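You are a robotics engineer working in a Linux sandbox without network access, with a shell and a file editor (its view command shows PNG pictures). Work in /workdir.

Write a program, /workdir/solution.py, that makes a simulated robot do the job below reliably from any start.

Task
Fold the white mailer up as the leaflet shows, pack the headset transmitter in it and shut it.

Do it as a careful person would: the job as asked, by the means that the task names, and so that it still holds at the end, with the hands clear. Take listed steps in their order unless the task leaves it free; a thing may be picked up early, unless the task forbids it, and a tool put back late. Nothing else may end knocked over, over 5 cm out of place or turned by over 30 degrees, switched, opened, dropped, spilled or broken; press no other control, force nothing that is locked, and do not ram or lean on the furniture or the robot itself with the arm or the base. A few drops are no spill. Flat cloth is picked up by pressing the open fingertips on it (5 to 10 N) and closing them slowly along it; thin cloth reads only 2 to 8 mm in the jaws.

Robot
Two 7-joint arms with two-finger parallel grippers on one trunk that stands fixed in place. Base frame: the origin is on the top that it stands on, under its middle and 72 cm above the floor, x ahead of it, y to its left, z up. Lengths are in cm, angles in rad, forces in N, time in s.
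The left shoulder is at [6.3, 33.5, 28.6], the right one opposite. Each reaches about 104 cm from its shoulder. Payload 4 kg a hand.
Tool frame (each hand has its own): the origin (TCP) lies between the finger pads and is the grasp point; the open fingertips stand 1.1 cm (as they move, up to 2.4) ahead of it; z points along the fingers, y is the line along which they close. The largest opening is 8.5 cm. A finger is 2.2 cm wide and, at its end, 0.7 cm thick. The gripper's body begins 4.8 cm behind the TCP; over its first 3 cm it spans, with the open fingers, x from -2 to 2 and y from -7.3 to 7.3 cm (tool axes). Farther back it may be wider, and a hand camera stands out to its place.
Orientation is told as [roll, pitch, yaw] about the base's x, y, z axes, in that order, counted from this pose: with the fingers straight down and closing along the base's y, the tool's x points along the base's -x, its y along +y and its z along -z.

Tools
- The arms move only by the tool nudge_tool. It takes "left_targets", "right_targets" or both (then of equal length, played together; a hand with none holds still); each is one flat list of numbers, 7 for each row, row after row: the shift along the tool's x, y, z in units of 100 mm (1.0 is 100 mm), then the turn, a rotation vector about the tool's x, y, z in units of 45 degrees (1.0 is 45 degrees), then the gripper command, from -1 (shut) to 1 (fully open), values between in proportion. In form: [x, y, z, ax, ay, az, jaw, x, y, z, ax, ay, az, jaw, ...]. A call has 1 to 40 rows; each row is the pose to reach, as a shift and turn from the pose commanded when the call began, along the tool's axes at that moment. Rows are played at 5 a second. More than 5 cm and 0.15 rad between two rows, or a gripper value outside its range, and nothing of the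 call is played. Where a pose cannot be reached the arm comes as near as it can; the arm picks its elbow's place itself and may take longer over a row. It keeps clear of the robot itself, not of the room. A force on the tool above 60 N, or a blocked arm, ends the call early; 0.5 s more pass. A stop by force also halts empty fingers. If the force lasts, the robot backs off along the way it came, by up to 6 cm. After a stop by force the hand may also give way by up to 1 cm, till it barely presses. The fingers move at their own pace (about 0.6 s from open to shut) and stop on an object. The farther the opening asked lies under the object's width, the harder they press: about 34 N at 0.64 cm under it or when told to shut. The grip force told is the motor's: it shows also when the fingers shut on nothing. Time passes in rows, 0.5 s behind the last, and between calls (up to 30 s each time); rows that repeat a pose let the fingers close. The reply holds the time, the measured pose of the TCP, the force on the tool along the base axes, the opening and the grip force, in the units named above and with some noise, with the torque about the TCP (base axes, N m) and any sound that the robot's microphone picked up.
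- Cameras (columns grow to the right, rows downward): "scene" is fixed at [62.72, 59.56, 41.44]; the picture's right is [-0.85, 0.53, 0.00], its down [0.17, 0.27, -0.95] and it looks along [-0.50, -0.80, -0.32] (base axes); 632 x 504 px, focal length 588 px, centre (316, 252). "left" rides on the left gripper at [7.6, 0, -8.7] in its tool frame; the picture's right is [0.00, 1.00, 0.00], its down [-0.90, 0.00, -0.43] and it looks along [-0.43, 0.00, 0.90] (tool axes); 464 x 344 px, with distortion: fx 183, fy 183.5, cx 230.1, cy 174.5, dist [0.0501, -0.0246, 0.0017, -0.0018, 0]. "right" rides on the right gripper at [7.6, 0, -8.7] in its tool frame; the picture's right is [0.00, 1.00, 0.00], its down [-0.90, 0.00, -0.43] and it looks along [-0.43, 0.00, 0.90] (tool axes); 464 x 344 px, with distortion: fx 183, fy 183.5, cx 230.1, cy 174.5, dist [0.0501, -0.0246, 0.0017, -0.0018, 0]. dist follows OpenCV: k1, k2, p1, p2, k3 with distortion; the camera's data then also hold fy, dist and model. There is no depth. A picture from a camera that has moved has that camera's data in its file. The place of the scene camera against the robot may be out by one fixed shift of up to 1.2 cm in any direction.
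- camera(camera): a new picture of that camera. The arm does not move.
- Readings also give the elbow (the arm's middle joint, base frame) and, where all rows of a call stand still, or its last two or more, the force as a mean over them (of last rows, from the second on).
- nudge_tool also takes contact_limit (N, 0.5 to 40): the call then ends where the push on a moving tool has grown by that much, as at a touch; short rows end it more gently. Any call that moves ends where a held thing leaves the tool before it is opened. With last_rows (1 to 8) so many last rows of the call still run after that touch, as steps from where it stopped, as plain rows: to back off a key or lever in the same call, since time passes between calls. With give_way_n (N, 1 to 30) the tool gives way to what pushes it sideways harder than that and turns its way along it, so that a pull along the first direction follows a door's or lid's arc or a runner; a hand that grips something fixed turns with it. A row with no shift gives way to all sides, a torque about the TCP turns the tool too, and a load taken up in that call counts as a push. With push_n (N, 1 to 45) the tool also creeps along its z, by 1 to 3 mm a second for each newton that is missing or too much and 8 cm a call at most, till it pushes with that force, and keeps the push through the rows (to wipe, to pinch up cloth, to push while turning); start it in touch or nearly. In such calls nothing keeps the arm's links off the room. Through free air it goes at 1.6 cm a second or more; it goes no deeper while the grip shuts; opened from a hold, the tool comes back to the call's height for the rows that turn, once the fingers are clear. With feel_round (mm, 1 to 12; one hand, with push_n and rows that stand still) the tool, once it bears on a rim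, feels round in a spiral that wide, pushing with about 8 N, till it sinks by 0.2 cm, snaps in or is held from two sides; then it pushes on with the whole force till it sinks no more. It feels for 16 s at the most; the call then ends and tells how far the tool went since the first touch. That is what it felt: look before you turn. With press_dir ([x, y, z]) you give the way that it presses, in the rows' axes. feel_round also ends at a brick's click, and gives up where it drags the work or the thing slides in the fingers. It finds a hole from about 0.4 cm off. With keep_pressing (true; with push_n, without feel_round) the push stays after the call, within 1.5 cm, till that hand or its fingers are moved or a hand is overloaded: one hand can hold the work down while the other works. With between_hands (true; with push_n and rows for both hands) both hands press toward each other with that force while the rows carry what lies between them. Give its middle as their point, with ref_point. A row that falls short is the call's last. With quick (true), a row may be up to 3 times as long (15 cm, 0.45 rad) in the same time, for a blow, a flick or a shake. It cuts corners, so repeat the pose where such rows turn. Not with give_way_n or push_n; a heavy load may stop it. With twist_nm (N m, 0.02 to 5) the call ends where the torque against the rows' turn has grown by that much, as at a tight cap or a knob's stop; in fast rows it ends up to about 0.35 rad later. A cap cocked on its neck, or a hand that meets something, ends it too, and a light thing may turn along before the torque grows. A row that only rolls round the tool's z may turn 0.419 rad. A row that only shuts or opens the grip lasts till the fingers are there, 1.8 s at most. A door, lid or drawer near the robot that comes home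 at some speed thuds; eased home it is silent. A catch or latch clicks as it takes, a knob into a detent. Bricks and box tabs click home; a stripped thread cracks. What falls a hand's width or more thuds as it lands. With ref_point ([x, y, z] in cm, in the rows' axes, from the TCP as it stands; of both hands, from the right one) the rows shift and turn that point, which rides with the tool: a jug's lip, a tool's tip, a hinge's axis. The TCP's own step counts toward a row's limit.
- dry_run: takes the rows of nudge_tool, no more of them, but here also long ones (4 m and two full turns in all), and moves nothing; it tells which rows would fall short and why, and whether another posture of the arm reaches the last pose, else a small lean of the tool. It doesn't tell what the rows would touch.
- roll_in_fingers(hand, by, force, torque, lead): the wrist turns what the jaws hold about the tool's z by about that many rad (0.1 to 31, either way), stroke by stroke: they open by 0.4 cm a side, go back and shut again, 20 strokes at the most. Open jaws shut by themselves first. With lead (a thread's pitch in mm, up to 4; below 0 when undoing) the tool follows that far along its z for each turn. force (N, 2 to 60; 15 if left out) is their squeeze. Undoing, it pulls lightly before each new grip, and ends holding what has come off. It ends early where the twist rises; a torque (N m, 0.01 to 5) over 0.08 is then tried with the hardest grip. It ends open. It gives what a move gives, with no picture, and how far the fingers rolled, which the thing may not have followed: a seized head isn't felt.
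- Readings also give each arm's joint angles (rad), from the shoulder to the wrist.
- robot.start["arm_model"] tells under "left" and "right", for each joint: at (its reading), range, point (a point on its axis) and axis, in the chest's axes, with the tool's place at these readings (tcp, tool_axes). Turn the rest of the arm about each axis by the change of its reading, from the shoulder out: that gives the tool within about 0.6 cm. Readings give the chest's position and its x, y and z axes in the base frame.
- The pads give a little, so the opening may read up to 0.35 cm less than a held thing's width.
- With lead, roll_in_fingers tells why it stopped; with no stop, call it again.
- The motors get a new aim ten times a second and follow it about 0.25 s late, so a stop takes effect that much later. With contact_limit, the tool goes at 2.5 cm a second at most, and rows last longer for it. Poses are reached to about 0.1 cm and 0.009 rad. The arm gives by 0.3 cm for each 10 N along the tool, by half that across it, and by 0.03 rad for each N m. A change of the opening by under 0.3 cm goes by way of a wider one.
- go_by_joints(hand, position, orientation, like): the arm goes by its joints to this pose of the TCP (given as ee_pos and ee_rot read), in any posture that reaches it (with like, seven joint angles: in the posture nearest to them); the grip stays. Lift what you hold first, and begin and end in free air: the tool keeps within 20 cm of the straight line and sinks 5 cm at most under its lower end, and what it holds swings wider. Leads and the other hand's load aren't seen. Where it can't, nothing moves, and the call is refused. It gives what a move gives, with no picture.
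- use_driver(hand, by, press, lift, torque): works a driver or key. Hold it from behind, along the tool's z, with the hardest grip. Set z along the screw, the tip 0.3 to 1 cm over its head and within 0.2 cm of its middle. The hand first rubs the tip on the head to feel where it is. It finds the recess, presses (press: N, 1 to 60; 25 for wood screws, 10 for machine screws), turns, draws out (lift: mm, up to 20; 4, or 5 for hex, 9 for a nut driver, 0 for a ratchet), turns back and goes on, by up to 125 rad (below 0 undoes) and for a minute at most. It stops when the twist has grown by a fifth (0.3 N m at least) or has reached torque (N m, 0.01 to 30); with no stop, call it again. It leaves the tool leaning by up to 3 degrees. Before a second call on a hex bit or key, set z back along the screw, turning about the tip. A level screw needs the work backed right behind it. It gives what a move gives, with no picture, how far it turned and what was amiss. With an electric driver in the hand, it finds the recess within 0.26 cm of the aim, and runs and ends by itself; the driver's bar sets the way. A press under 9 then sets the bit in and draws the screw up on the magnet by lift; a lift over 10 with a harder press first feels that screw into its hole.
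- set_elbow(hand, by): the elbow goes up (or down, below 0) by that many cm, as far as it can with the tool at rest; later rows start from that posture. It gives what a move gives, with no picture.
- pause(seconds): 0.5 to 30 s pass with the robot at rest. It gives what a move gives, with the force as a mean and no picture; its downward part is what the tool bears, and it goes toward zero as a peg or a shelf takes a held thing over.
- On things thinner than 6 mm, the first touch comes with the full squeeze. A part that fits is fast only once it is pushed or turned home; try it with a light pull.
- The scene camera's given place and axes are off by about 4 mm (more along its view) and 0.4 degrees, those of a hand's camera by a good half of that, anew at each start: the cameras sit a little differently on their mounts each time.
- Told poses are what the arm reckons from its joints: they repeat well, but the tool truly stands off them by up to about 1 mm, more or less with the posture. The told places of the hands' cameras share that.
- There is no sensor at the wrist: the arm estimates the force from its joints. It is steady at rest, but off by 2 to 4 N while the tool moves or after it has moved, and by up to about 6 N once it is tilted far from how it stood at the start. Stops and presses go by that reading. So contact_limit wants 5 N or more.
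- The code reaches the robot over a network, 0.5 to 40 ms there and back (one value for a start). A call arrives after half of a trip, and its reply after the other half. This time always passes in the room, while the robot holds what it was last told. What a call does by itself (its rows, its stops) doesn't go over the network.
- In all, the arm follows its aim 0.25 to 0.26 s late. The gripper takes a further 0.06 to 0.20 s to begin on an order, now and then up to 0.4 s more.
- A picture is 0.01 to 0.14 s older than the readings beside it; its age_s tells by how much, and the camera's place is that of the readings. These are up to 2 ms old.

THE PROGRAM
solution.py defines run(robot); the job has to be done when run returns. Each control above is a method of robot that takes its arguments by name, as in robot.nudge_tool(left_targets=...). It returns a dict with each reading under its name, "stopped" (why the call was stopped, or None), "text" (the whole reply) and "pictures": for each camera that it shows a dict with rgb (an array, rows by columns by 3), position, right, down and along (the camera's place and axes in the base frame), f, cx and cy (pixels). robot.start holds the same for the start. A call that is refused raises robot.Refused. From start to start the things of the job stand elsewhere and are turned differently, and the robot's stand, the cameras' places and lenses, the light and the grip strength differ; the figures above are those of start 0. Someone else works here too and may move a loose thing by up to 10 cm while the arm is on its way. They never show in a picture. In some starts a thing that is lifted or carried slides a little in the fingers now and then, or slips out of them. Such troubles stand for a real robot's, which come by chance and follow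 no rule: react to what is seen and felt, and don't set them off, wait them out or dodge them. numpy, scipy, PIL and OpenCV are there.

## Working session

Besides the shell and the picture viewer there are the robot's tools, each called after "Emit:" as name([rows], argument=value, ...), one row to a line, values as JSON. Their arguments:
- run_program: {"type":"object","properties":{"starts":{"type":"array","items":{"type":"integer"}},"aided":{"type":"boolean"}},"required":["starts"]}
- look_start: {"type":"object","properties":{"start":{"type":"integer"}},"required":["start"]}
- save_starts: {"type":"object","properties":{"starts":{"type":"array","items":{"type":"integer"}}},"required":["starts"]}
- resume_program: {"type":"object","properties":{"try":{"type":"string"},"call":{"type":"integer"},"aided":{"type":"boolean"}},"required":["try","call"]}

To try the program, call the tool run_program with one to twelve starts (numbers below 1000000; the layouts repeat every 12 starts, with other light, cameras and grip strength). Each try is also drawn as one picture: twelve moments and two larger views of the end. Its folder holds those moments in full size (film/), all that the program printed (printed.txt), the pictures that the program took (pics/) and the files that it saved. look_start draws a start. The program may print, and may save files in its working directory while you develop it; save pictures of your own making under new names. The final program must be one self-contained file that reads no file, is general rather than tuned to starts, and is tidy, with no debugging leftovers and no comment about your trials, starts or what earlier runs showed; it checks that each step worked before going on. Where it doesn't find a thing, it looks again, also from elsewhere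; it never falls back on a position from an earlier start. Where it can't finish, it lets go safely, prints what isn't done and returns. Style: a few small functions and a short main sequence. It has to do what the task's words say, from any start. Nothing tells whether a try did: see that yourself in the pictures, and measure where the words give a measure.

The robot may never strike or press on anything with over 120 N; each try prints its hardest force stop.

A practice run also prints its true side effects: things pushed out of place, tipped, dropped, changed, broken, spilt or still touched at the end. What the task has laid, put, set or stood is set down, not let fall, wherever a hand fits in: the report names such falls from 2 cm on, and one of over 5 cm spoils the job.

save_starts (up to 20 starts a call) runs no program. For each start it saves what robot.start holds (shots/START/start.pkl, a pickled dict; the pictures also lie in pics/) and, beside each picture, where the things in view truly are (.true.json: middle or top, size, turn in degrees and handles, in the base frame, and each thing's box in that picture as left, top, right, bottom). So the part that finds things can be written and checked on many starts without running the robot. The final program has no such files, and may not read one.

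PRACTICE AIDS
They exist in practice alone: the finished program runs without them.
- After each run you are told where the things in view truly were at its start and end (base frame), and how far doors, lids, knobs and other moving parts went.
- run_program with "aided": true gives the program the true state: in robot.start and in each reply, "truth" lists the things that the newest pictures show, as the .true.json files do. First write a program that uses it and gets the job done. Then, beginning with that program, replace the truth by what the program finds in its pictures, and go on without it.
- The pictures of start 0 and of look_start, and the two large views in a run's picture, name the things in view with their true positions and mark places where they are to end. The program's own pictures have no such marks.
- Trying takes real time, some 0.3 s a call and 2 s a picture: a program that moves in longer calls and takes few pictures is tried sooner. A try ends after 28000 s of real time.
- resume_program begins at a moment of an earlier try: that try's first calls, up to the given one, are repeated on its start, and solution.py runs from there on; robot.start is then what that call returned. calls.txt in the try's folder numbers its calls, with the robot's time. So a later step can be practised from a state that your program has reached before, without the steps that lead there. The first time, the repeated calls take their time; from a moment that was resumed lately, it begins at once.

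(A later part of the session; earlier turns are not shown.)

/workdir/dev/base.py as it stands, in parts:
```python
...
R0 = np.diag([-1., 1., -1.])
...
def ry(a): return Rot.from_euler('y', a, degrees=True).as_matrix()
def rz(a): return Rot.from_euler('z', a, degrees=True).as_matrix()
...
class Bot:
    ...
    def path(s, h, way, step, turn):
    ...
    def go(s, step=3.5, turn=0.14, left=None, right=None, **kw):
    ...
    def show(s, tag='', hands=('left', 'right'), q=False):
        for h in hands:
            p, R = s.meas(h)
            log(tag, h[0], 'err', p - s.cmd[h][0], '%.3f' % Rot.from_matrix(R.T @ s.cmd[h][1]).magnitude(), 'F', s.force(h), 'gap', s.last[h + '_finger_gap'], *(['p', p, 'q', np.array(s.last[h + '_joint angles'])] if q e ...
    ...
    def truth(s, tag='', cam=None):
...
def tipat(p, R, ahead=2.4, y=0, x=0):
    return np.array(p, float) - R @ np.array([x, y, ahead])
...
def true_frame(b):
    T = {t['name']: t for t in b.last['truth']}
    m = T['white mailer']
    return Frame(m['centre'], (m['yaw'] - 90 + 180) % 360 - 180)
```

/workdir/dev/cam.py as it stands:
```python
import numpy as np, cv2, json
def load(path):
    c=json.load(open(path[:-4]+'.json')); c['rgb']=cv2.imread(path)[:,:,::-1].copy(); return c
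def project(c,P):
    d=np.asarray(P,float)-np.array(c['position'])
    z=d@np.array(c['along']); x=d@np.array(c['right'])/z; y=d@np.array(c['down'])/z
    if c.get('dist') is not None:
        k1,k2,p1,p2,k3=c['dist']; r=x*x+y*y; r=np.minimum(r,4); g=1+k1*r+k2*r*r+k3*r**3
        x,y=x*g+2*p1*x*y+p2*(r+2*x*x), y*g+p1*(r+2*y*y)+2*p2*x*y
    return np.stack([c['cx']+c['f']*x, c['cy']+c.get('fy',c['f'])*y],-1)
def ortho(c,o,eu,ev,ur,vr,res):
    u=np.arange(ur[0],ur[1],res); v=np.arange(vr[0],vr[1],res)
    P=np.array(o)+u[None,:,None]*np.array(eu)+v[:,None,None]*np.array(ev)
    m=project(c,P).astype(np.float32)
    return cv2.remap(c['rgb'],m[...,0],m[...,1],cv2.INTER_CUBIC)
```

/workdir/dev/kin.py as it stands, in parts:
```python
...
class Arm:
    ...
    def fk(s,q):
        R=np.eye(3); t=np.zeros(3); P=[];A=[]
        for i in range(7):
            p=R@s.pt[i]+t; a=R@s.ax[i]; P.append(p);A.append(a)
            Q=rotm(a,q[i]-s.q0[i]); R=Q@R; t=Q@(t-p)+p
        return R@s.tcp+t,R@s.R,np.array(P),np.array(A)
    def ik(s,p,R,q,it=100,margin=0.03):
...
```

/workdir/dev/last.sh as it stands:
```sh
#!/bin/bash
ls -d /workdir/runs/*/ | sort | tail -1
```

```bash
cd /workdir; tail -14 runs/010_start0/calls.txt | tr '\n' ';'; cat > dev/e9.py <<'EOF'
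def run(robot):
    b = Bot(robot)
    b.cmd['left'] = (b.cmd['left'][0] - [0, 0, .4], b.cmd['left'][1])
    b.go(left=[(b.cmd['left'][0] - [0, 0, .6], None)] * 2); b.show('hold', ['left'])
    F = true_frame(b)
    R = F.R @ ry(10) @ rz(270) @ R0
    def face(u, v, z): return (tipat(F(u, v, z), R, x=1.1), R, -1)
    b.go(right=[face(0, -20, 1)]); b.truth('', 'scene')
    b.go(step=.3, right=[face(0, -19.5, -.08)] * 3); b.show('down', ['right'], True)
    b.go(step=.3, right=[face(0, -18.6, -.05)] * 2); b.show('touch', ['right']); b.truth()
    for v, z in ((-18.3, .7), (-18.1, 1.5), (-17.7, 2.6), (-16.5, 4.5), (-14, 6), (-11, 6.5), (-8, 6.5)):
        b.go(step=.4 if z < 3 else 1, right=[face(0, v, z)]); b.show('%.1f %.1f' % (v, z), ['right']); b.truth()
    b.truth('', 'scene')
    b.go(right=[face(0, -18, 8)]); b.truth('released', 'scene')
    F = true_frame(b)
    R = F.R @ ry(15) @ rz(270) @ R0
    b.go(right=[face(-10, -18, 13), face(-16.5, -13, 5), face(-16.5, -12.5, 1)]); b.truth('', 'scene')
    b.go(step=.3, right=[face(-16.5, -12, 0)] * 3); b.show('down', ['right'], True)
    b.go(step=.3, right=[face(-16.5, -11.1, 0)] * 2); b.show('touch', ['right']); b.truth()
    for u, v, z in ((-16.5, -10.8, .7), (-16.4, -10.6, 1.5), (-16.2, -10.3, 2.6), (-15.6, -9.8, 4.5), (-14.5, -9, 6.5)):
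        b.go(step=.4 if z < 3 else 1, right=[face(u, v, z)]); b.show('%.1f %.1f' % (v, z), ['right']); b.truth()
    b.truth('', 'scene')
    b.go(right=[face(-14, -14, 8)]); b.truth('released', 'scene')
EOF
cat dev/base.py dev/e9.py > solution.py
python3 -c "
import sys; sys.path.insert(0,'dev')
from cam import *
out=[]
for s in range(12):
    c=load(f'shots/{s}/pics/000_scene.png')
    im=ortho(c,[0,0,0],[1,0,0],[0,1,0],(-20,40),(-55,45),0.2)
    for x in range(-20,40,10): cv2.line(im,((x+20)*5,0),((x+20)*5,500),(255,0,0))
    for y in range(-50,45,10): cv2.line(im,(0,(y+55)*5),(8,(y+55)*5),(255,0,0))
    cv2.putText(im,str(s),(250,20),0,0.7,(0,0,255),2)
    out.append(im)
cv2.imwrite('/tmp/a.png',np.vstack([np.hstack(out[:6]),np.hstack(out[6:])])[:,:,::-1])
"
```

```text
72 192.5 s nudge_tool;73 196.5 s nudge_tool;74 196.6 s camera;75 198.5 s nudge_tool;76 199.4 s nudge_tool;77 200.6 s nudge_tool;78 201.7 s nudge_tool;79 202.8 s nudge_tool;80 204.0 s nudge_tool;81 205.3 s nudge_tool;82 206.4 s nudge_tool;83 206.4 s camera;84 207.7 s nudge_tool;85 207.8 s camera;
```

View /tmp/a.png

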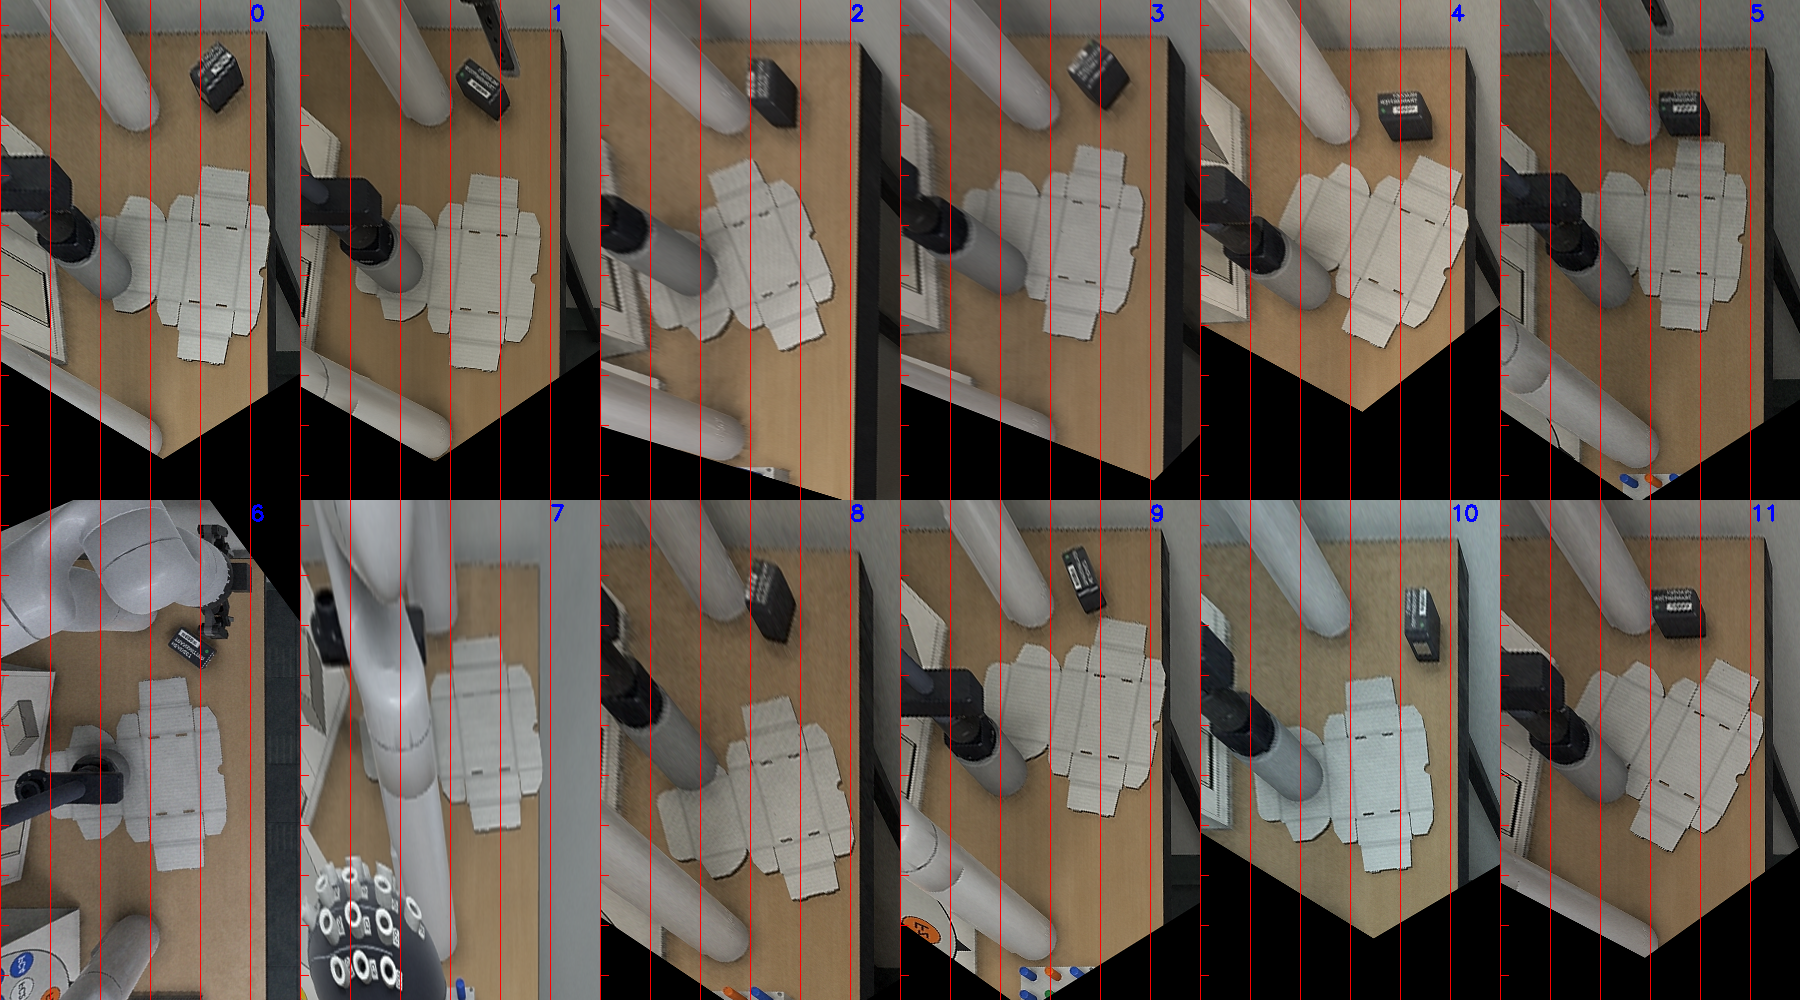

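Emit:
resume_program(try="010_start0", call=74, aided=true)

```text
start 0: the program ran to its end; ended at 223 s after 27 calls; force stops 0; side effects: mailer is still touched; picture: runs/011_start0/film.png
truly, at the start (base frame, cm): white mailer middle [21.2, -1.5, 0.2], turned 98.0 degrees; headset transmitter middle [23.2, -35.9, 1.2], turned 133.0 degrees; white mailer inside top [20.9, -1.5, 0.3], turned 98.0 degrees; white mailer left front ear middle [30.3, -10.6, 0.2], turned to -0.0 degrees (shut 90.0, open 0.0); white mailer front wall middle [28.9, -0.4, 0.2], turned to 0.0 degrees (shut 90.0, open 0.0); white mailer left inner wall middle [23.6, -17.9, 0.2], turned to 0.0 degrees (shut 90.0, open 0.0); white mailer right front ear middle [27.4, 9.8, 0.2], turned to -0.0 degrees (shut 90.0, open 0.0); white mailer left wall top middle [23.2, -15.1, 0.2], turned to 0.0 degrees (shut 90.0, open 0.0)
truly, at the end (base frame, cm): white mailer middle [26.4, -1.9, 0.2], turned 93.0 degrees; headset transmitter middle [23.2, -35.9, 1.2], turned 133.0 degrees; white mailer inside top [26.0, -1.9, 0.3], turned 93.0 degrees; white mailer back wall middle [18.6, -2.3, 0.2], turned to 0.2 degrees (shut 90.0, open 0.0); white mailer right outer wall middle [25.8, 9.0, 0.2], turned to 0.1 degrees (shut 90.0, open 0.0); white mailer right back ear middle [18.2, 8.0, 0.2], turned to 0.0 degrees (shut 90.0, open 0.0); white mailer front wall middle [32.0, -1.6, 2.6], turned to 80.3 degrees (shut 90.0, open 0.0); white mailer right wall top middle [25.7, 11.9, 0.2], turned to -0.0 degrees (shut 90.0, open 0.0); white mailer right front ear middle [31.6, 8.6, 2.5], turned to -1.3 degrees (shut 90.0, open 0.0); white mailer lid middle [10.9, -2.6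, 0.2], turned to -0.1 degrees (shut 90.0, open 0.0); white mailer right inner wall middle [25.6, 14.7, 0.2], turned to -0.0 degrees (shut 90.0, open 0.0); white mailer right lid wing middle [10.4, 6.4, 0.2], turned to 0.2 degrees (shut 90.0, open 0.0); white mailer left back ear middle [19.2, -12.5, 0.2], turned to 0.0 degrees (shut 90.0, open 0.0); white mailer left outer wall middle [26.9, -12.8, 0.2], turned to 0.2 degrees (shut 90.0, open 0.0); white mailer left front ear middle [32.6, -11.9, 2.5], turned to -1.3 degrees (shut 90.0, open 0.0); white mailer left wall top middle [27.0, -15.7, 0.2], turned to -1.3 degrees (shut 90.0, open 0.0)
truly, parts that move: white mailer left front ear turns from 90 (shut) to 0 (open) degrees: -0 at the start, -1.7 to -0 on the way, -1.3 at the end; white mailer front wall turns from 90 (shut) to 0 (open) degrees: 0 at the start, 0 to 135.1 on the way, 80.3 at the end; white mailer left inner wall turns from 90 (shut) to 0 (open) degrees: 0 at the start, 0 to 43.7 on the way, 18.2 at the end; white mailer right front ear turns from 90 (shut) to 0 (open) degrees: -0 at the start, -1.7 to -0 on the way, -1.3 at the end; white mailer left wall top turns from 90 (shut) to 0 (open) degrees: 0 at the start, -1.3 to 14.2 on the way, -1.3 at the end; white mailer back wall turns from 90 (shut) to 0 (open) degrees: 0.3 at the start, 0.2 to 0.3 on the way, 0.2 at the end; white mailer right outer wall turns from 90 (shut) to 0 (open) degrees: 0.1 at the start, 0.1 to 0.1 on the way, 0.1 at the end; white mailer right back ear turns from 90 (shut) to 0 (open) degrees: 0 at the start, 0 to 0 on the way, 0 at the end
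```

```bash
cd $(/workdir/dev/last.sh); cut -c1-200 log.txt
```

```text
hold l err [ 0.01 -0.02  0.97] 0.003 F [-2.5  2.2 24.3] gap 8.56
 | M [26.4, -1.9, 0.2] yaw 93.0 tilt 0 FW=80 LFE=-1 RFE=-1 T [23.2, -35.9, 1.2] 133.0
down r err [ 0.03 -0.07  0.12] 0.004 F [ 0.8 -1.9  3.8] gap 0.0 p [ 27.92 -22.52   2.4 ] q [-0.08  0.69 -0.62  2.34  0.72  0.49  0.48]
touch r err [ 0.04 -0.38  0.1 ] 0.011 F [ 1.7 -9.4  4.9] gap 0.0
 | 
-18.3 0.7 r err [ 0.04 -0.63 -0.06] 0.019 F [  3.  -12.8   0.5] gap 0.0
 | LIW=3 LWT=3
-18.1 1.5 r err [ 0.05 -0.6  -0.03] 0.018 F [  1.8 -13.2   1. ] gap 0.0
 | LIW=8 LWT=8
-17.7 2.6 r err [ 0.04 -0.51  0.1 ] 0.016 F [  1.1 -13.1   4.5] gap 0.0
 | LIW=16 LWT=14
-16.5 4.5 r err [ 0.03 -0.13 -0.06] 0.006 F [ 0.  -3.9 -0.5] gap 0.0
 | LIW=44
-14.0 6.0 r err [ 0.04 -0.    0.03] 0.004 F [ 0.  -0.8  0. ] gap 0.0
 | LIW=18 LWT=-1
-11.0 6.5 r err [-0.02  0.04 -0.01] 0.003 F [ 0.4  0.2 -0.3] gap 0.0
 | 
-8.0 6.5 r err [ 0.01  0.01 -0.05] 0.003 F [-0.8 -1.7  0.2] gap 0.0
 | 
 | 
released | 
   ! right hand out of reach, approached as far as the arm can: row 8 (row 8: joint 4 at its end (1 is at the shoulder); short by 1.7 cm and 0.0 rad)
 | 
down r err [ 1.11 -1.11  5.17] 0.004 F [-0.6 -2.2  0.7] gap 0.0 p [ 12.34 -16.92   7.49] q [ 0.07  0.64 -1.08  2.53  0.68  0.53 -0.11]
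touch r err [ 1.07 -1.18  5.19] 0.004 F [-0.3 -0.8 -0.5] gap 0.0
 | 
-10.8 0.7 r err [ 1.08 -1.2   5.15] 0.004 F [-0.4 -0.4  0.5] gap 0.0
 | 
-10.6 1.5 r err [ 1.1  -1.22  5.11] 0.004 F [-0.5 -0.4 -0.8] gap 0.0
 | 
-10.3 2.6 r err [ 1.11 -1.13  5.14] 0.004 F [-0.8 -2.  -0.6] gap 0.0
 | 
-9.8 4.5 r err [ 1.07 -1.12  5.16] 0.004 F [-1.1 -1.9 -0.3] gap 0.0
 | 
-9.0 6.5 r err [ 1.1  -1.2   5.17] 0.004 F [-0.4 -0.3  0.5] gap 0.0
 | 
 | 
released | 
```

```bash
cd /workdir
cat > dev/lib.py <<'EOF'
import numpy as np, cv2
from scipy.spatial.transform import Rotation as Rot

DOWN = np.diag([-1., 1., -1.])
HANDS = ('left', 'right')


class Trouble(Exception):
    pass


def turn(axis, degrees):
    return Rot.from_euler(axis, degrees, degrees=True).as_matrix()


def polar(degrees):
    return np.array([np.cos(np.radians(degrees)), np.sin(np.radians(degrees))])


def reach_of_tips(gap):
    """How far the fingertips stand ahead of the TCP at this opening."""
    return np.sqrt(5.75 ** 2 - (gap / 2 - 0.57) ** 2) - 3.32


class Frame:
    """The mailer's frame: u toward its front wall, v along it, z up from the table."""

    def __init__(self, x, y, yaw):
        self.x, self.y, self.yaw = x, y, yaw
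        self.R = turn('z', yaw)

    def __call__(self, *p):
        return np.array([self.x, self.y, 0.]) + self.R @ np.array(p, float)

    def tool(self, camera, forward=0., left=0.):
        """Hand with its camera toward that bearing and its wrist leaning toward +u and +v."""
        return self.R @ turn('y', forward) @ turn('x', -left) @ turn('z', camera + 180) @ DOWN


def tip_pose(p, R, gap=0., x=0., y=0.):
    """Pose that puts the point (x, y) of the fingertips' plane at p."""
    return np.asarray(p, float) - R @ np.array([x, y, reach_of_tips(gap)]), R, gap


class Arms:
    def __init__(self, robot):
        self.robot, self.now = robot, dict(robot.start)
        self.aim = {h: (*self.pose(h), min(self.gap(h), 8.5)) for h in HANDS}

    def call(self, name, **args):
        reply = getattr(self.robot, name)(**args)
        self.now.update(reply)
        return reply

    def pose(self, h):
        return np.array(self.now[h + '_ee_pos'], float), Rot.from_euler('xyz', self.now[h + '_ee_rot']).as_matrix() @ DOWN

    def gap(self, h):
        return self.now[h + '_finger_gap']

    def force(self, h):
        return np.array(self.now[h + '_contact_force'])

    def lag(self, h):
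        return self.pose(h)[0] - self.aim[h][0]

    def _path(self, h, poses, step, rate):
        (p, R, g), out = self.aim[h], []
        for q, Q, gap in poses:
            spin = Rot.from_matrix(R.T @ Q).as_rotvec()
            n = max(1, int(np.ceil(max(np.linalg.norm(q - p) / step, np.linalg.norm(spin) / rate) - 1e-6)))
            out += [(p + (q - p) * k / n, R @ Rot.from_rotvec(spin * k / n).as_matrix(), gap) for k in range(1, n + 1)]
            p, R, g = q, Q, gap
        return out

    def _rows(self, h, path):
        p, R, _ = self.aim[h]
        return [float(v) for q, Q, gap in path
                for v in (*R.T @ (q - p) / 10, *Rot.from_matrix(R.T @ Q).as_rotvec() * 4 / np.pi, gap / 4.25 - 1)]

    def go(self, step=3., rate=.14, still=0, **ways):
        """Move the named hands through their poses; False if the move was cut short."""
        extra = {k: ways.pop(k) for k in list(ways) if k not in HANDS}
        paths = {h: self._path(h, poses, step, rate) for h, poses in ways.items()}
        n = max(map(len, paths.values())) + still
        paths = {h: path + path[-1:] * (n - len(path)) for h, path in paths.items()}
        for i in range(0, n, 40):
            reply = self.call('nudge_tool', **{h + '_targets': self._rows(h, p[i:i + 40]) for h, p in paths.items()}, **extra)
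            cut = bool(reply['stopped']) or 'out of reach' in reply['text']
            for h, path in paths.items():
                self.aim[h] = path[i:i + 40][-1]
                if cut:
                    self.aim[h] = (*self.pose(h), self.aim[h][2])
            if cut:
                return False
        return True

    def move(self, h, *poses, **how):
        return self.go(**{h: poses}, **how)

    def shift(self, h, by, gap=None, **how):
        p, R, g = self.aim[h]
        return self.move(h, (p + np.array(by, float), R, g if gap is None else gap), **how)

    def swing(self, h, pose, like):
        """Go to a pose through free air, ending in the posture nearest to like."""
        p, R, gap = pose
        self.call('go_by_joints', hand=h, position=p.tolist(), like=list(like),
                  orientation=Rot.from_matrix(R @ DOWN).as_euler('xyz').tolist())
        self.aim[h] = (p, R, self.aim[h][2])
        if abs(gap - self.aim[h][2]) > .1:
            self.move(h, pose, still=2)

    def picture(self, camera):
        return self.call('camera', camera=camera)['pictures'][camera]
EOF
cat > dev/dbg.py <<'EOF'


# ---------------- development only ----------------
import pickle, os, json
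np.set_printoptions(precision=2, suppress=True, linewidth=200)
_PREV = {}; _N = [0]
def log(*a):
    with open('log.txt', 'a') as f: print(*a, file=f)
_call0 = Arms.call
def _call(self, name, **args):
    _N[0] += 1
    try: r = _call0(self, name, **args)
    except self.robot.Refused as e:
        log('   ! refused', name, str(e)[:250]); raise
    if r.get('stopped'): log('   ! stop', str(r['stopped'])[:150])
    for l in r['text'].split('\n'):
        if 'out of reach' in l or 'sound' in l or 'hear' in l or 'click' in l: log('   !', l[:220])
    return r
Arms.call = _call
def things(a): return {t['name'].replace('white mailer', '').strip(): t for t in a.now.get('truth') or []}
def tru(a, tag='', cam=None, hand=None, q=False):
    if cam: a.picture(cam)
    out = []
    for n, t in things(a).items():
        if 'now' in t: out.append('%s=%.0f' % (''.join(w[0] for w in n.split()).upper() if ' ' in n else n, t['now']))
        elif n == '': out.append('M=%s/%s/%s' % (str(t['centre']).replace(' ', ''), t['yaw'], t['tilt']))
        elif 'trans' in n: out.append('T=%s/%s' % (str(t['centre']).replace(' ', ''), t['yaw']))
    new = []
    for o in sorted(out):
        o = o.replace('=-0', '=0'); k = o.split('=')[0]
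        if _PREV.get(k, k + '=0') != o: new.append(o)
        _PREV[k] = o
    s = ''
    if hand:
        s = '%s lag%s F%s' % (hand[0], a.lag(hand), a.force(hand).round(0))
        if q: s += ' q%s gap %s' % (np.array(a.now[hand + '_joint angles']), a.gap(hand))
    log('[%d]' % _N[0], tag, s, '|', ' '.join(new))
PIV = {'': (0, 0), 'front wall': (5.25, 0), 'back wall': (-5.25, 0), 'left outer wall': (0, -8.3), 'right outer wall': (0, 8.3)}
def true_frame(a):
    T = things(a); A = []; B = []
    for n, p in PIV.items():
        if n in T: A.append(p); B.append(T[n].get('pivot', T[n]['centre'])[:2])
    yaws = []
    for n, t in T.items():
        if n in ('front wall', 'back wall', 'lid'):
            ax = np.array(t['axis']) * (1 if n != 'front wall' else -1); yaws.append(np.degrees(np.arctan2(-ax[0], ax[1])))
        if n in ('left outer wall', 'right outer wall'):
            ax = np.array(t['axis']) * (1 if n[0] == 'r' else -1); yaws.append(np.degrees(np.arctan2(ax[1], ax[0])))
    if '' in T: yaws.append((T['']['yaw'] + 90) % 360 - 180)
    yaw = float(np.mean(yaws)); c = np.mean(np.array(B) - np.array(A) @ turn('z', yaw)[:2, :2].T, 0)
    return Frame(c[0], c[1], yaw)
def mark(a, name, **state):
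    pickle.dump((_N[0], a.aim, {k: v for k, v in a.now.items() if k != 'pictures'}, state), open('mark_%s.pkl' % name, 'wb'))
    log('=== mark', name, 'call', _N[0], 't', a.now['time'])
def restore(a, path):
    _N[0], a.aim, now, state = pickle.load(open(path, 'rb'))
    a.now = {**now, **a.robot.start}
    return state
def arms_from(robot, path):
    a = Arms.__new__(Arms); a.robot = robot
    return a, restore(a, path)
EOF
cat > dev/post.py <<'EOF'
import sys; sys.path.insert(0,'/workdir/dev')
from kin import *; from lib import *
np.set_printoptions(precision=2, suppress=True, linewidth=200)
ARM={h:Arm(h) for h in HANDS}
def posture(h,pose,show=True):
    A=ARM[h]; p,R=pose[:2]; best=[]
    w=p-31*R[:,2]; sh=A.pt[1]; az=np.arctan2(w[1]-sh[1],w[0]-sh[0])
    for d in (0,-.4,.4,-.8,.8):
        for q7 in (-2,0,2):
            q,ok=A.ik(p,R,[(az if h=='right' else -az)+d,.7,-d*1.3,1.8,0,1,q7],margin=.02)
            if ok:
                el=A.fk(q)[2][3]; m=np.minimum(q-A.rng[:,0],A.rng[:,1]-q)
                best.append((el[2]+20*min(np.delete(m,3).min(),.5)-20*(q[1]<0)-5*abs(q[2]),q,el))
    if not best: print(h,'UNREACHABLE'); return None
    _,q,el=max(best,key=lambda t:t[0])
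    if show: print(h,q,'elbow',el)
    return q
def follow(h,poses,q):
    A=ARM[h]; lo=q.copy(); hi=q.copy()
    for i,(p,R,g) in enumerate(poses):
        q,ok=A.ik(p,R,q,margin=.02)
        if not ok: print('  short at',i)
        lo=np.minimum(lo,q); hi=np.maximum(hi,q)
    print('  range',lo,hi); return q
EOF
python3 -c "
import sys; sys.path.insert(0,'dev')
from post import *
print(reach_of_tips(0),reach_of_tips(8.5))
F=Frame(27,10.5,0)
posture('right',tip_pose([22,0,20],F.tool(0,-20),8.5))
posture('right',tip_pose([16,0,3],F.tool(0),8.5))
posture('left',tip_pose(F(2,0,5),F.tool(0,60),8.5))
posture('right',tip_pose(F(-26,3.5,5),F.tool(180)))
posture('right',tip_pose(F(0,0,6),F.tool(180)))
posture('left',tip_pose([40,28,25],F.tool(0),8.5))
posture('right',tip_pose([40,-28,25],F.tool(0),8.5))
"
```

```text
2.4016780755299405 1.098155723828666
right [ 1.46  0.21  0.05  2.04  0.44  0.89 -1.69] elbow [  7.53 -24.34  69.72]
right [ 1.31  0.56  0.05  2.19 -0.07  0.39 -1.2 ] elbow [ 12.3  -11.38  64.13]
left [ 0.4   1.12 -0.03  1.43 -0.34  1.6  -0.25] elbow [41.09 18.85 46.97]
right [ 1.7   0.67  0.03  1.74 -0.03  0.74  1.49] elbow [ 3.29 -7.05 61.6 ]
right [ 1.12  0.67 -0.    1.69  0.    0.78  2.02] elbow [17.94 -9.79 61.59]
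left [ 0.17  0.14  0.03  1.87 -0.    1.14 -0.14] elbow [11.83 32.57 70.24]
right [ 0.17  0.14  0.03  1.87 -0.    1.14 -0.14] elbow [ 11.81 -32.53  70.24]
```

```bash
cd /workdir; ls; ls dev
```

```text
dev
pics
runs
shots
solution.py
start0
base.py
cam.py
dbg.py
e1.py
e2.py
e3.py
e4.py
e5.py
e6.py
e7.py
e8.py
e9.py
kin.py
last.sh
lib.py
mont.py
post.py
```

```bash
cd /workdir; cat dev/lib.py; echo ------; cat dev/dbg.py; echo -----; cat dev/post.py; echo ----; cat dev/kin.py; echo ----; cat dev/cam.py
```

```text
import numpy as np, cv2
from scipy.spatial.transform import Rotation as Rot

DOWN = np.diag([-1., 1., -1.])
HANDS = ('left', 'right')


class Trouble(Exception):
    pass


def turn(axis, degrees):
    return Rot.from_euler(axis, degrees, degrees=True).as_matrix()


def polar(degrees):
    return np.array([np.cos(np.radians(degrees)), np.sin(np.radians(degrees))])


def reach_of_tips(gap):
    """How far the fingertips stand ahead of the TCP at this opening."""
    return np.sqrt(5.75 ** 2 - (gap / 2 - 0.57) ** 2) - 3.32


class Frame:
    """The mailer's frame: u toward its front wall, v along it, z up from the table."""

    def __init__(self, x, y, yaw):
        self.x, self.y, self.yaw = x, y, yaw
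        self.R = turn('z', yaw)

    def __call__(self, *p):
        return np.array([self.x, self.y, 0.]) + self.R @ np.array(p, float)

    def tool(self, camera, forward=0., left=0.):
        """Hand with its camera toward that bearing and its wrist leaning toward +u and +v."""
        return self.R @ turn('y', forward) @ turn('x', -left) @ turn('z', camera + 180) @ DOWN


def tip_pose(p, R, gap=0., x=0., y=0.):
    """Pose that puts the point (x, y) of the fingertips' plane at p."""
    return np.asarray(p, float) - R @ np.array([x, y, reach_of_tips(gap)]), R, gap


class Arms:
    def __init__(self, robot):
        self.robot, self.now = robot, dict(robot.start)
        self.aim = {h: (*self.pose(h), min(self.gap(h), 8.5)) for h in HANDS}

    def call(self, name, **args):
        reply = getattr(self.robot, name)(**args)
        self.now.update(reply)
        return reply

    def pose(self, h):
        return np.array(self.now[h + '_ee_pos'], float), Rot.from_euler('xyz', self.now[h + '_ee_rot']).as_matrix() @ DOWN

    def gap(self, h):
        return self.now[h + '_finger_gap']

    def force(self, h):
        return np.array(self.now[h + '_contact_force'])

    def lag(self, h):
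        return self.pose(h)[0] - self.aim[h][0]

    def _path(self, h, poses, step, rate):
        (p, R, g), out = self.aim[h], []
        for q, Q, gap in poses:
            spin = Rot.from_matrix(R.T @ Q).as_rotvec()
            n = max(1, int(np.ceil(max(np.linalg.norm(q - p) / step, np.linalg.norm(spin) / rate) - 1e-6)))
            out += [(p + (q - p) * k / n, R @ Rot.from_rotvec(spin * k / n).as_matrix(), gap) for k in range(1, n + 1)]
            p, R, g = q, Q, gap
        return out

    def _rows(self, h, path):
        p, R, _ = self.aim[h]
        return [float(v) for q, Q, gap in path
                for v in (*R.T @ (q - p) / 10, *Rot.from_matrix(R.T @ Q).as_rotvec() * 4 / np.pi, gap / 4.25 - 1)]

    def go(self, step=3., rate=.14, still=0, **ways):
        """Move the named hands through their poses; False if the move was cut short."""
        extra = {k: ways.pop(k) for k in list(ways) if k not in HANDS}
        paths = {h: self._path(h, poses, step, rate) for h, poses in ways.items()}
        n = max(map(len, paths.values())) + still
        paths = {h: path + path[-1:] * (n - len(path)) for h, path in paths.items()}
        for i in range(0, n, 40):
            reply = self.call('nudge_tool', **{h + '_targets': self._rows(h, p[i:i + 40]) for h, p in paths.items()}, **extra)
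            cut = bool(reply['stopped']) or 'out of reach' in reply['text']
            for h, path in paths.items():
                self.aim[h] = path[i:i + 40][-1]
                if cut:
                    self.aim[h] = (*self.pose(h), self.aim[h][2])
            if cut:
                return False
        return True

    def move(self, h, *poses, **how):
        return self.go(**{h: poses}, **how)

    def shift(self, h, by, gap=None, **how):
        p, R, g = self.aim[h]
        return self.move(h, (p + np.array(by, float), R, g if gap is None else gap), **how)

    def swing(self, h, pose, like):
        """Go to a pose through free air, ending in the posture nearest to like."""
        p, R, gap = pose
        self.call('go_by_joints', hand=h, position=p.tolist(), like=list(like),
                  orientation=Rot.from_matrix(R @ DOWN).as_euler('xyz').tolist())
        self.aim[h] = (p, R, self.aim[h][2])
        if abs(gap - self.aim[h][2]) > .1:
            self.move(h, pose, still=2)

    def picture(self, camera):
        return self.call('camera', camera=camera)['pictures'][camera]
------


# ---------------- development only ----------------
import pickle, os, json
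np.set_printoptions(precision=2, suppress=True, linewidth=200)
_PREV = {}; _N = [0]
def log(*a):
    with open('log.txt', 'a') as f: print(*a, file=f)
_call0 = Arms.call
def _call(self, name, **args):
    _N[0] += 1
    try: r = _call0(self, name, **args)
    except self.robot.Refused as e:
        log('   ! refused', name, str(e)[:250]); raise
    if r.get('stopped'): log('   ! stop', str(r['stopped'])[:150])
    for l in r['text'].split('\n'):
        if 'out of reach' in l or 'sound' in l or 'hear' in l or 'click' in l: log('   !', l[:220])
    return r
Arms.call = _call
def things(a): return {t['name'].replace('white mailer', '').strip(): t for t in a.now.get('truth') or []}
def tru(a, tag='', cam=None, hand=None, q=False):
    if cam: a.picture(cam)
    out = []
    for n, t in things(a).items():
        if 'now' in t: out.append('%s=%.0f' % (''.join(w[0] for w in n.split()).upper() if ' ' in n else n, t['now']))
        elif n == '': out.append('M=%s/%s/%s' % (str(t['centre']).replace(' ', ''), t['yaw'], t['tilt']))
        elif 'trans' in n: out.append('T=%s/%s' % (str(t['centre']).replace(' ', ''), t['yaw']))
    new = []
    for o in sorted(out):
        o = o.replace('=-0', '=0'); k = o.split('=')[0]
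        if _PREV.get(k, k + '=0') != o: new.append(o)
        _PREV[k] = o
    s = ''
    if hand:
        s = '%s lag%s F%s' % (hand[0], a.lag(hand), a.force(hand).round(0))
        if q: s += ' q%s gap %s' % (np.array(a.now[hand + '_joint angles']), a.gap(hand))
    log('[%d]' % _N[0], tag, s, '|', ' '.join(new))
PIV = {'': (0, 0), 'front wall': (5.25, 0), 'back wall': (-5.25, 0), 'left outer wall': (0, -8.3), 'right outer wall': (0, 8.3)}
def true_frame(a):
    T = things(a); A = []; B = []
    for n, p in PIV.items():
        if n in T: A.append(p); B.append(T[n].get('pivot', T[n]['centre'])[:2])
    yaws = []
    for n, t in T.items():
        if n in ('front wall', 'back wall', 'lid'):
            ax = np.array(t['axis']) * (1 if n != 'front wall' else -1); yaws.append(np.degrees(np.arctan2(-ax[0], ax[1])))
        if n in ('left outer wall', 'right outer wall'):
            ax = np.array(t['axis']) * (1 if n[0] == 'r' else -1); yaws.append(np.degrees(np.arctan2(ax[1], ax[0])))
    if '' in T: yaws.append((T['']['yaw'] + 90) % 360 - 180)
    yaw = float(np.mean(yaws)); c = np.mean(np.array(B) - np.array(A) @ turn('z', yaw)[:2, :2].T, 0)
    return Frame(c[0], c[1], yaw)
def mark(a, name, **state):
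    pickle.dump((_N[0], a.aim, {k: v for k, v in a.now.items() if k != 'pictures'}, state), open('mark_%s.pkl' % name, 'wb'))
    log('=== mark', name, 'call', _N[0], 't', a.now['time'])
def restore(a, path):
    _N[0], a.aim, now, state = pickle.load(open(path, 'rb'))
    a.now = {**now, **a.robot.start}
    return state
def arms_from(robot, path):
    a = Arms.__new__(Arms); a.robot = robot
    return a, restore(a, path)
-----
import sys; sys.path.insert(0,'/workdir/dev')
from kin import *; from lib import *
np.set_printoptions(precision=2, suppress=True, linewidth=200)
ARM={h:Arm(h) for h in HANDS}
def posture(h,pose,show=True):
    A=ARM[h]; p,R=pose[:2]; best=[]
    w=p-31*R[:,2]; sh=A.pt[1]; az=np.arctan2(w[1]-sh[1],w[0]-sh[0])
    for d in (0,-.4,.4,-.8,.8):
        for q7 in (-2,0,2):
            q,ok=A.ik(p,R,[(az if h=='right' else -az)+d,.7,-d*1.3,1.8,0,1,q7],margin=.02)
            if ok:
                el=A.fk(q)[2][3]; m=np.minimum(q-A.rng[:,0],A.rng[:,1]-q)
                best.append((el[2]+20*min(np.delete(m,3).min(),.5)-20*(q[1]<0)-5*abs(q[2]),q,el))
    if not best: print(h,'UNREACHABLE'); return None
    _,q,el=max(best,key=lambda t:t[0])
    if show: print(h,q,'elbow',el)
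    return q
def follow(h,poses,q):
    A=ARM[h]; lo=q.copy(); hi=q.copy()
    for i,(p,R,g) in enumerate(poses):
        q,ok=A.ik(p,R,q,margin=.02)
        if not ok: print('  short at',i)
        lo=np.minimum(lo,q); hi=np.maximum(hi,q)
    print('  range',lo,hi); return q
----
import numpy as np, pickle
from scipy.spatial.transform import Rotation as Rot
ST=pickle.load(open('/workdir/shots/0/start.pkl','rb'))
def rotm(a,t):
    K=np.array([[0,-a[2],a[1]],[a[2],0,-a[0]],[-a[1],a[0],0]]); return np.eye(3)+np.sin(t)*K+(1-np.cos(t))*K@K
class Arm:
    def __init__(s,h,st=ST):
        m=st['arm_model'][h]; c=np.array(st['chest position'])
        s.q0=np.array(m['at']); s.rng=np.array(m['range']); s.pt=np.array(m['point'])+c
        s.ax=np.array(m['axis']); s.ax/=np.linalg.norm(s.ax,axis=1)[:,None]
        s.tcp=np.array(m['tcp'])+c; s.R=Rot.from_matrix(np.array(m['tool_axes']).T).as_matrix()
    def fk(s,q):
        R=np.eye(3); t=np.zeros(3); P=[];A=[]
        for i in range(7):
            p=R@s.pt[i]+t; a=R@s.ax[i]; P.append(p);A.append(a)
            Q=rotm(a,q[i]-s.q0[i]); R=Q@R; t=Q@(t-p)+p
        return R@s.tcp+t,R@s.R,np.array(P),np.array(A)
    def ik(s,p,R,q,it=100,margin=0.03):
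        q=np.array(q,float); lo=s.rng[:,0]+margin; hi=s.rng[:,1]-margin
        for _ in range(it):
            pp,RR,P,A=s.fk(q)
            e=np.r_[(p-pp)/30,Rot.from_matrix(R@RR.T).as_rotvec()]
            if np.linalg.norm(e)<1e-3: return q,True
            J=np.r_[np.cross(A,pp-P).T/30,A.T]
            free=np.ones(7,bool)
            for _ in range(3):
                Jf=J*free; d=Jf.T@np.linalg.solve(Jf@Jf.T+1e-3*np.eye(6),e)
                bad=((q<=lo)&(d<0))|((q>=hi)&(d>0))
                if not bad.any(): break
                free&=~bad
            d*=min(1,0.3/max(1e-9,np.abs(d).max()))
            q=np.clip(q+d,lo,hi)
        return q,False
if __name__=='__main__':
    import sys; sys.path.insert(0,'/workdir/dev')
    from base import *
    A=Arm('right')
    print(A.fk([0.87,0.12,0.19,2.21,-0.44,1.21,-0.62])[:2])
    A.rng[6]=[-99,99]
    q0=[1.49,0.39,0.43,1.81,0.06,1.36,-2.65]
    for tip in ([22,-5,2],[30,-5,2],[12,-5,2],[24,-20,2],[24,10,2]):
        print('tip',tip)
        for az in range(0,360,45):
            # az: direction in which the wrist leans
            q,ok=A.ik(np.array(tip)+[0,0,2.4],R0,q0); mx=0
            for t in range(5,95,5):
                R=rz(az)@ry(t)@rz(-az)@R0
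                q2,ok=A.ik(tipat(tip,R),R,q)
                if not ok: break
                q=q2;mx=t
            print('  lean az',az,'max',mx,q)
----
import numpy as np, cv2, json
def load(path):
    c=json.load(open(path[:-4]+'.json')); c['rgb']=cv2.imread(path)[:,:,::-1].copy(); return c
def project(c,P):
    d=np.asarray(P,float)-np.array(c['position'])
    z=d@np.array(c['along']); x=d@np.array(c['right'])/z; y=d@np.array(c['down'])/z
    if c.get('dist') is not None:
        k1,k2,p1,p2,k3=c['dist']; r=x*x+y*y; r=np.minimum(r,4); g=1+k1*r+k2*r*r+k3*r**3
        x,y=x*g+2*p1*x*y+p2*(r+2*x*x), y*g+p1*(r+2*y*y)+2*p2*x*y
    return np.stack([c['cx']+c['f']*x, c['cy']+c.get('fy',c['f'])*y],-1)
def ortho(c,o,eu,ev,ur,vr,res):
    u=np.arange(ur[0],ur[1],res); v=np.arange(vr[0],vr[1],res)
    P=np.array(o)+u[None,:,None]*np.array(eu)+v[:,None,None]*np.array(ev)
    m=project(c,P).astype(np.float32)
    return cv2.remap(c['rgb'],m[...,0],m[...,1],cv2.INTER_CUBIC)
```

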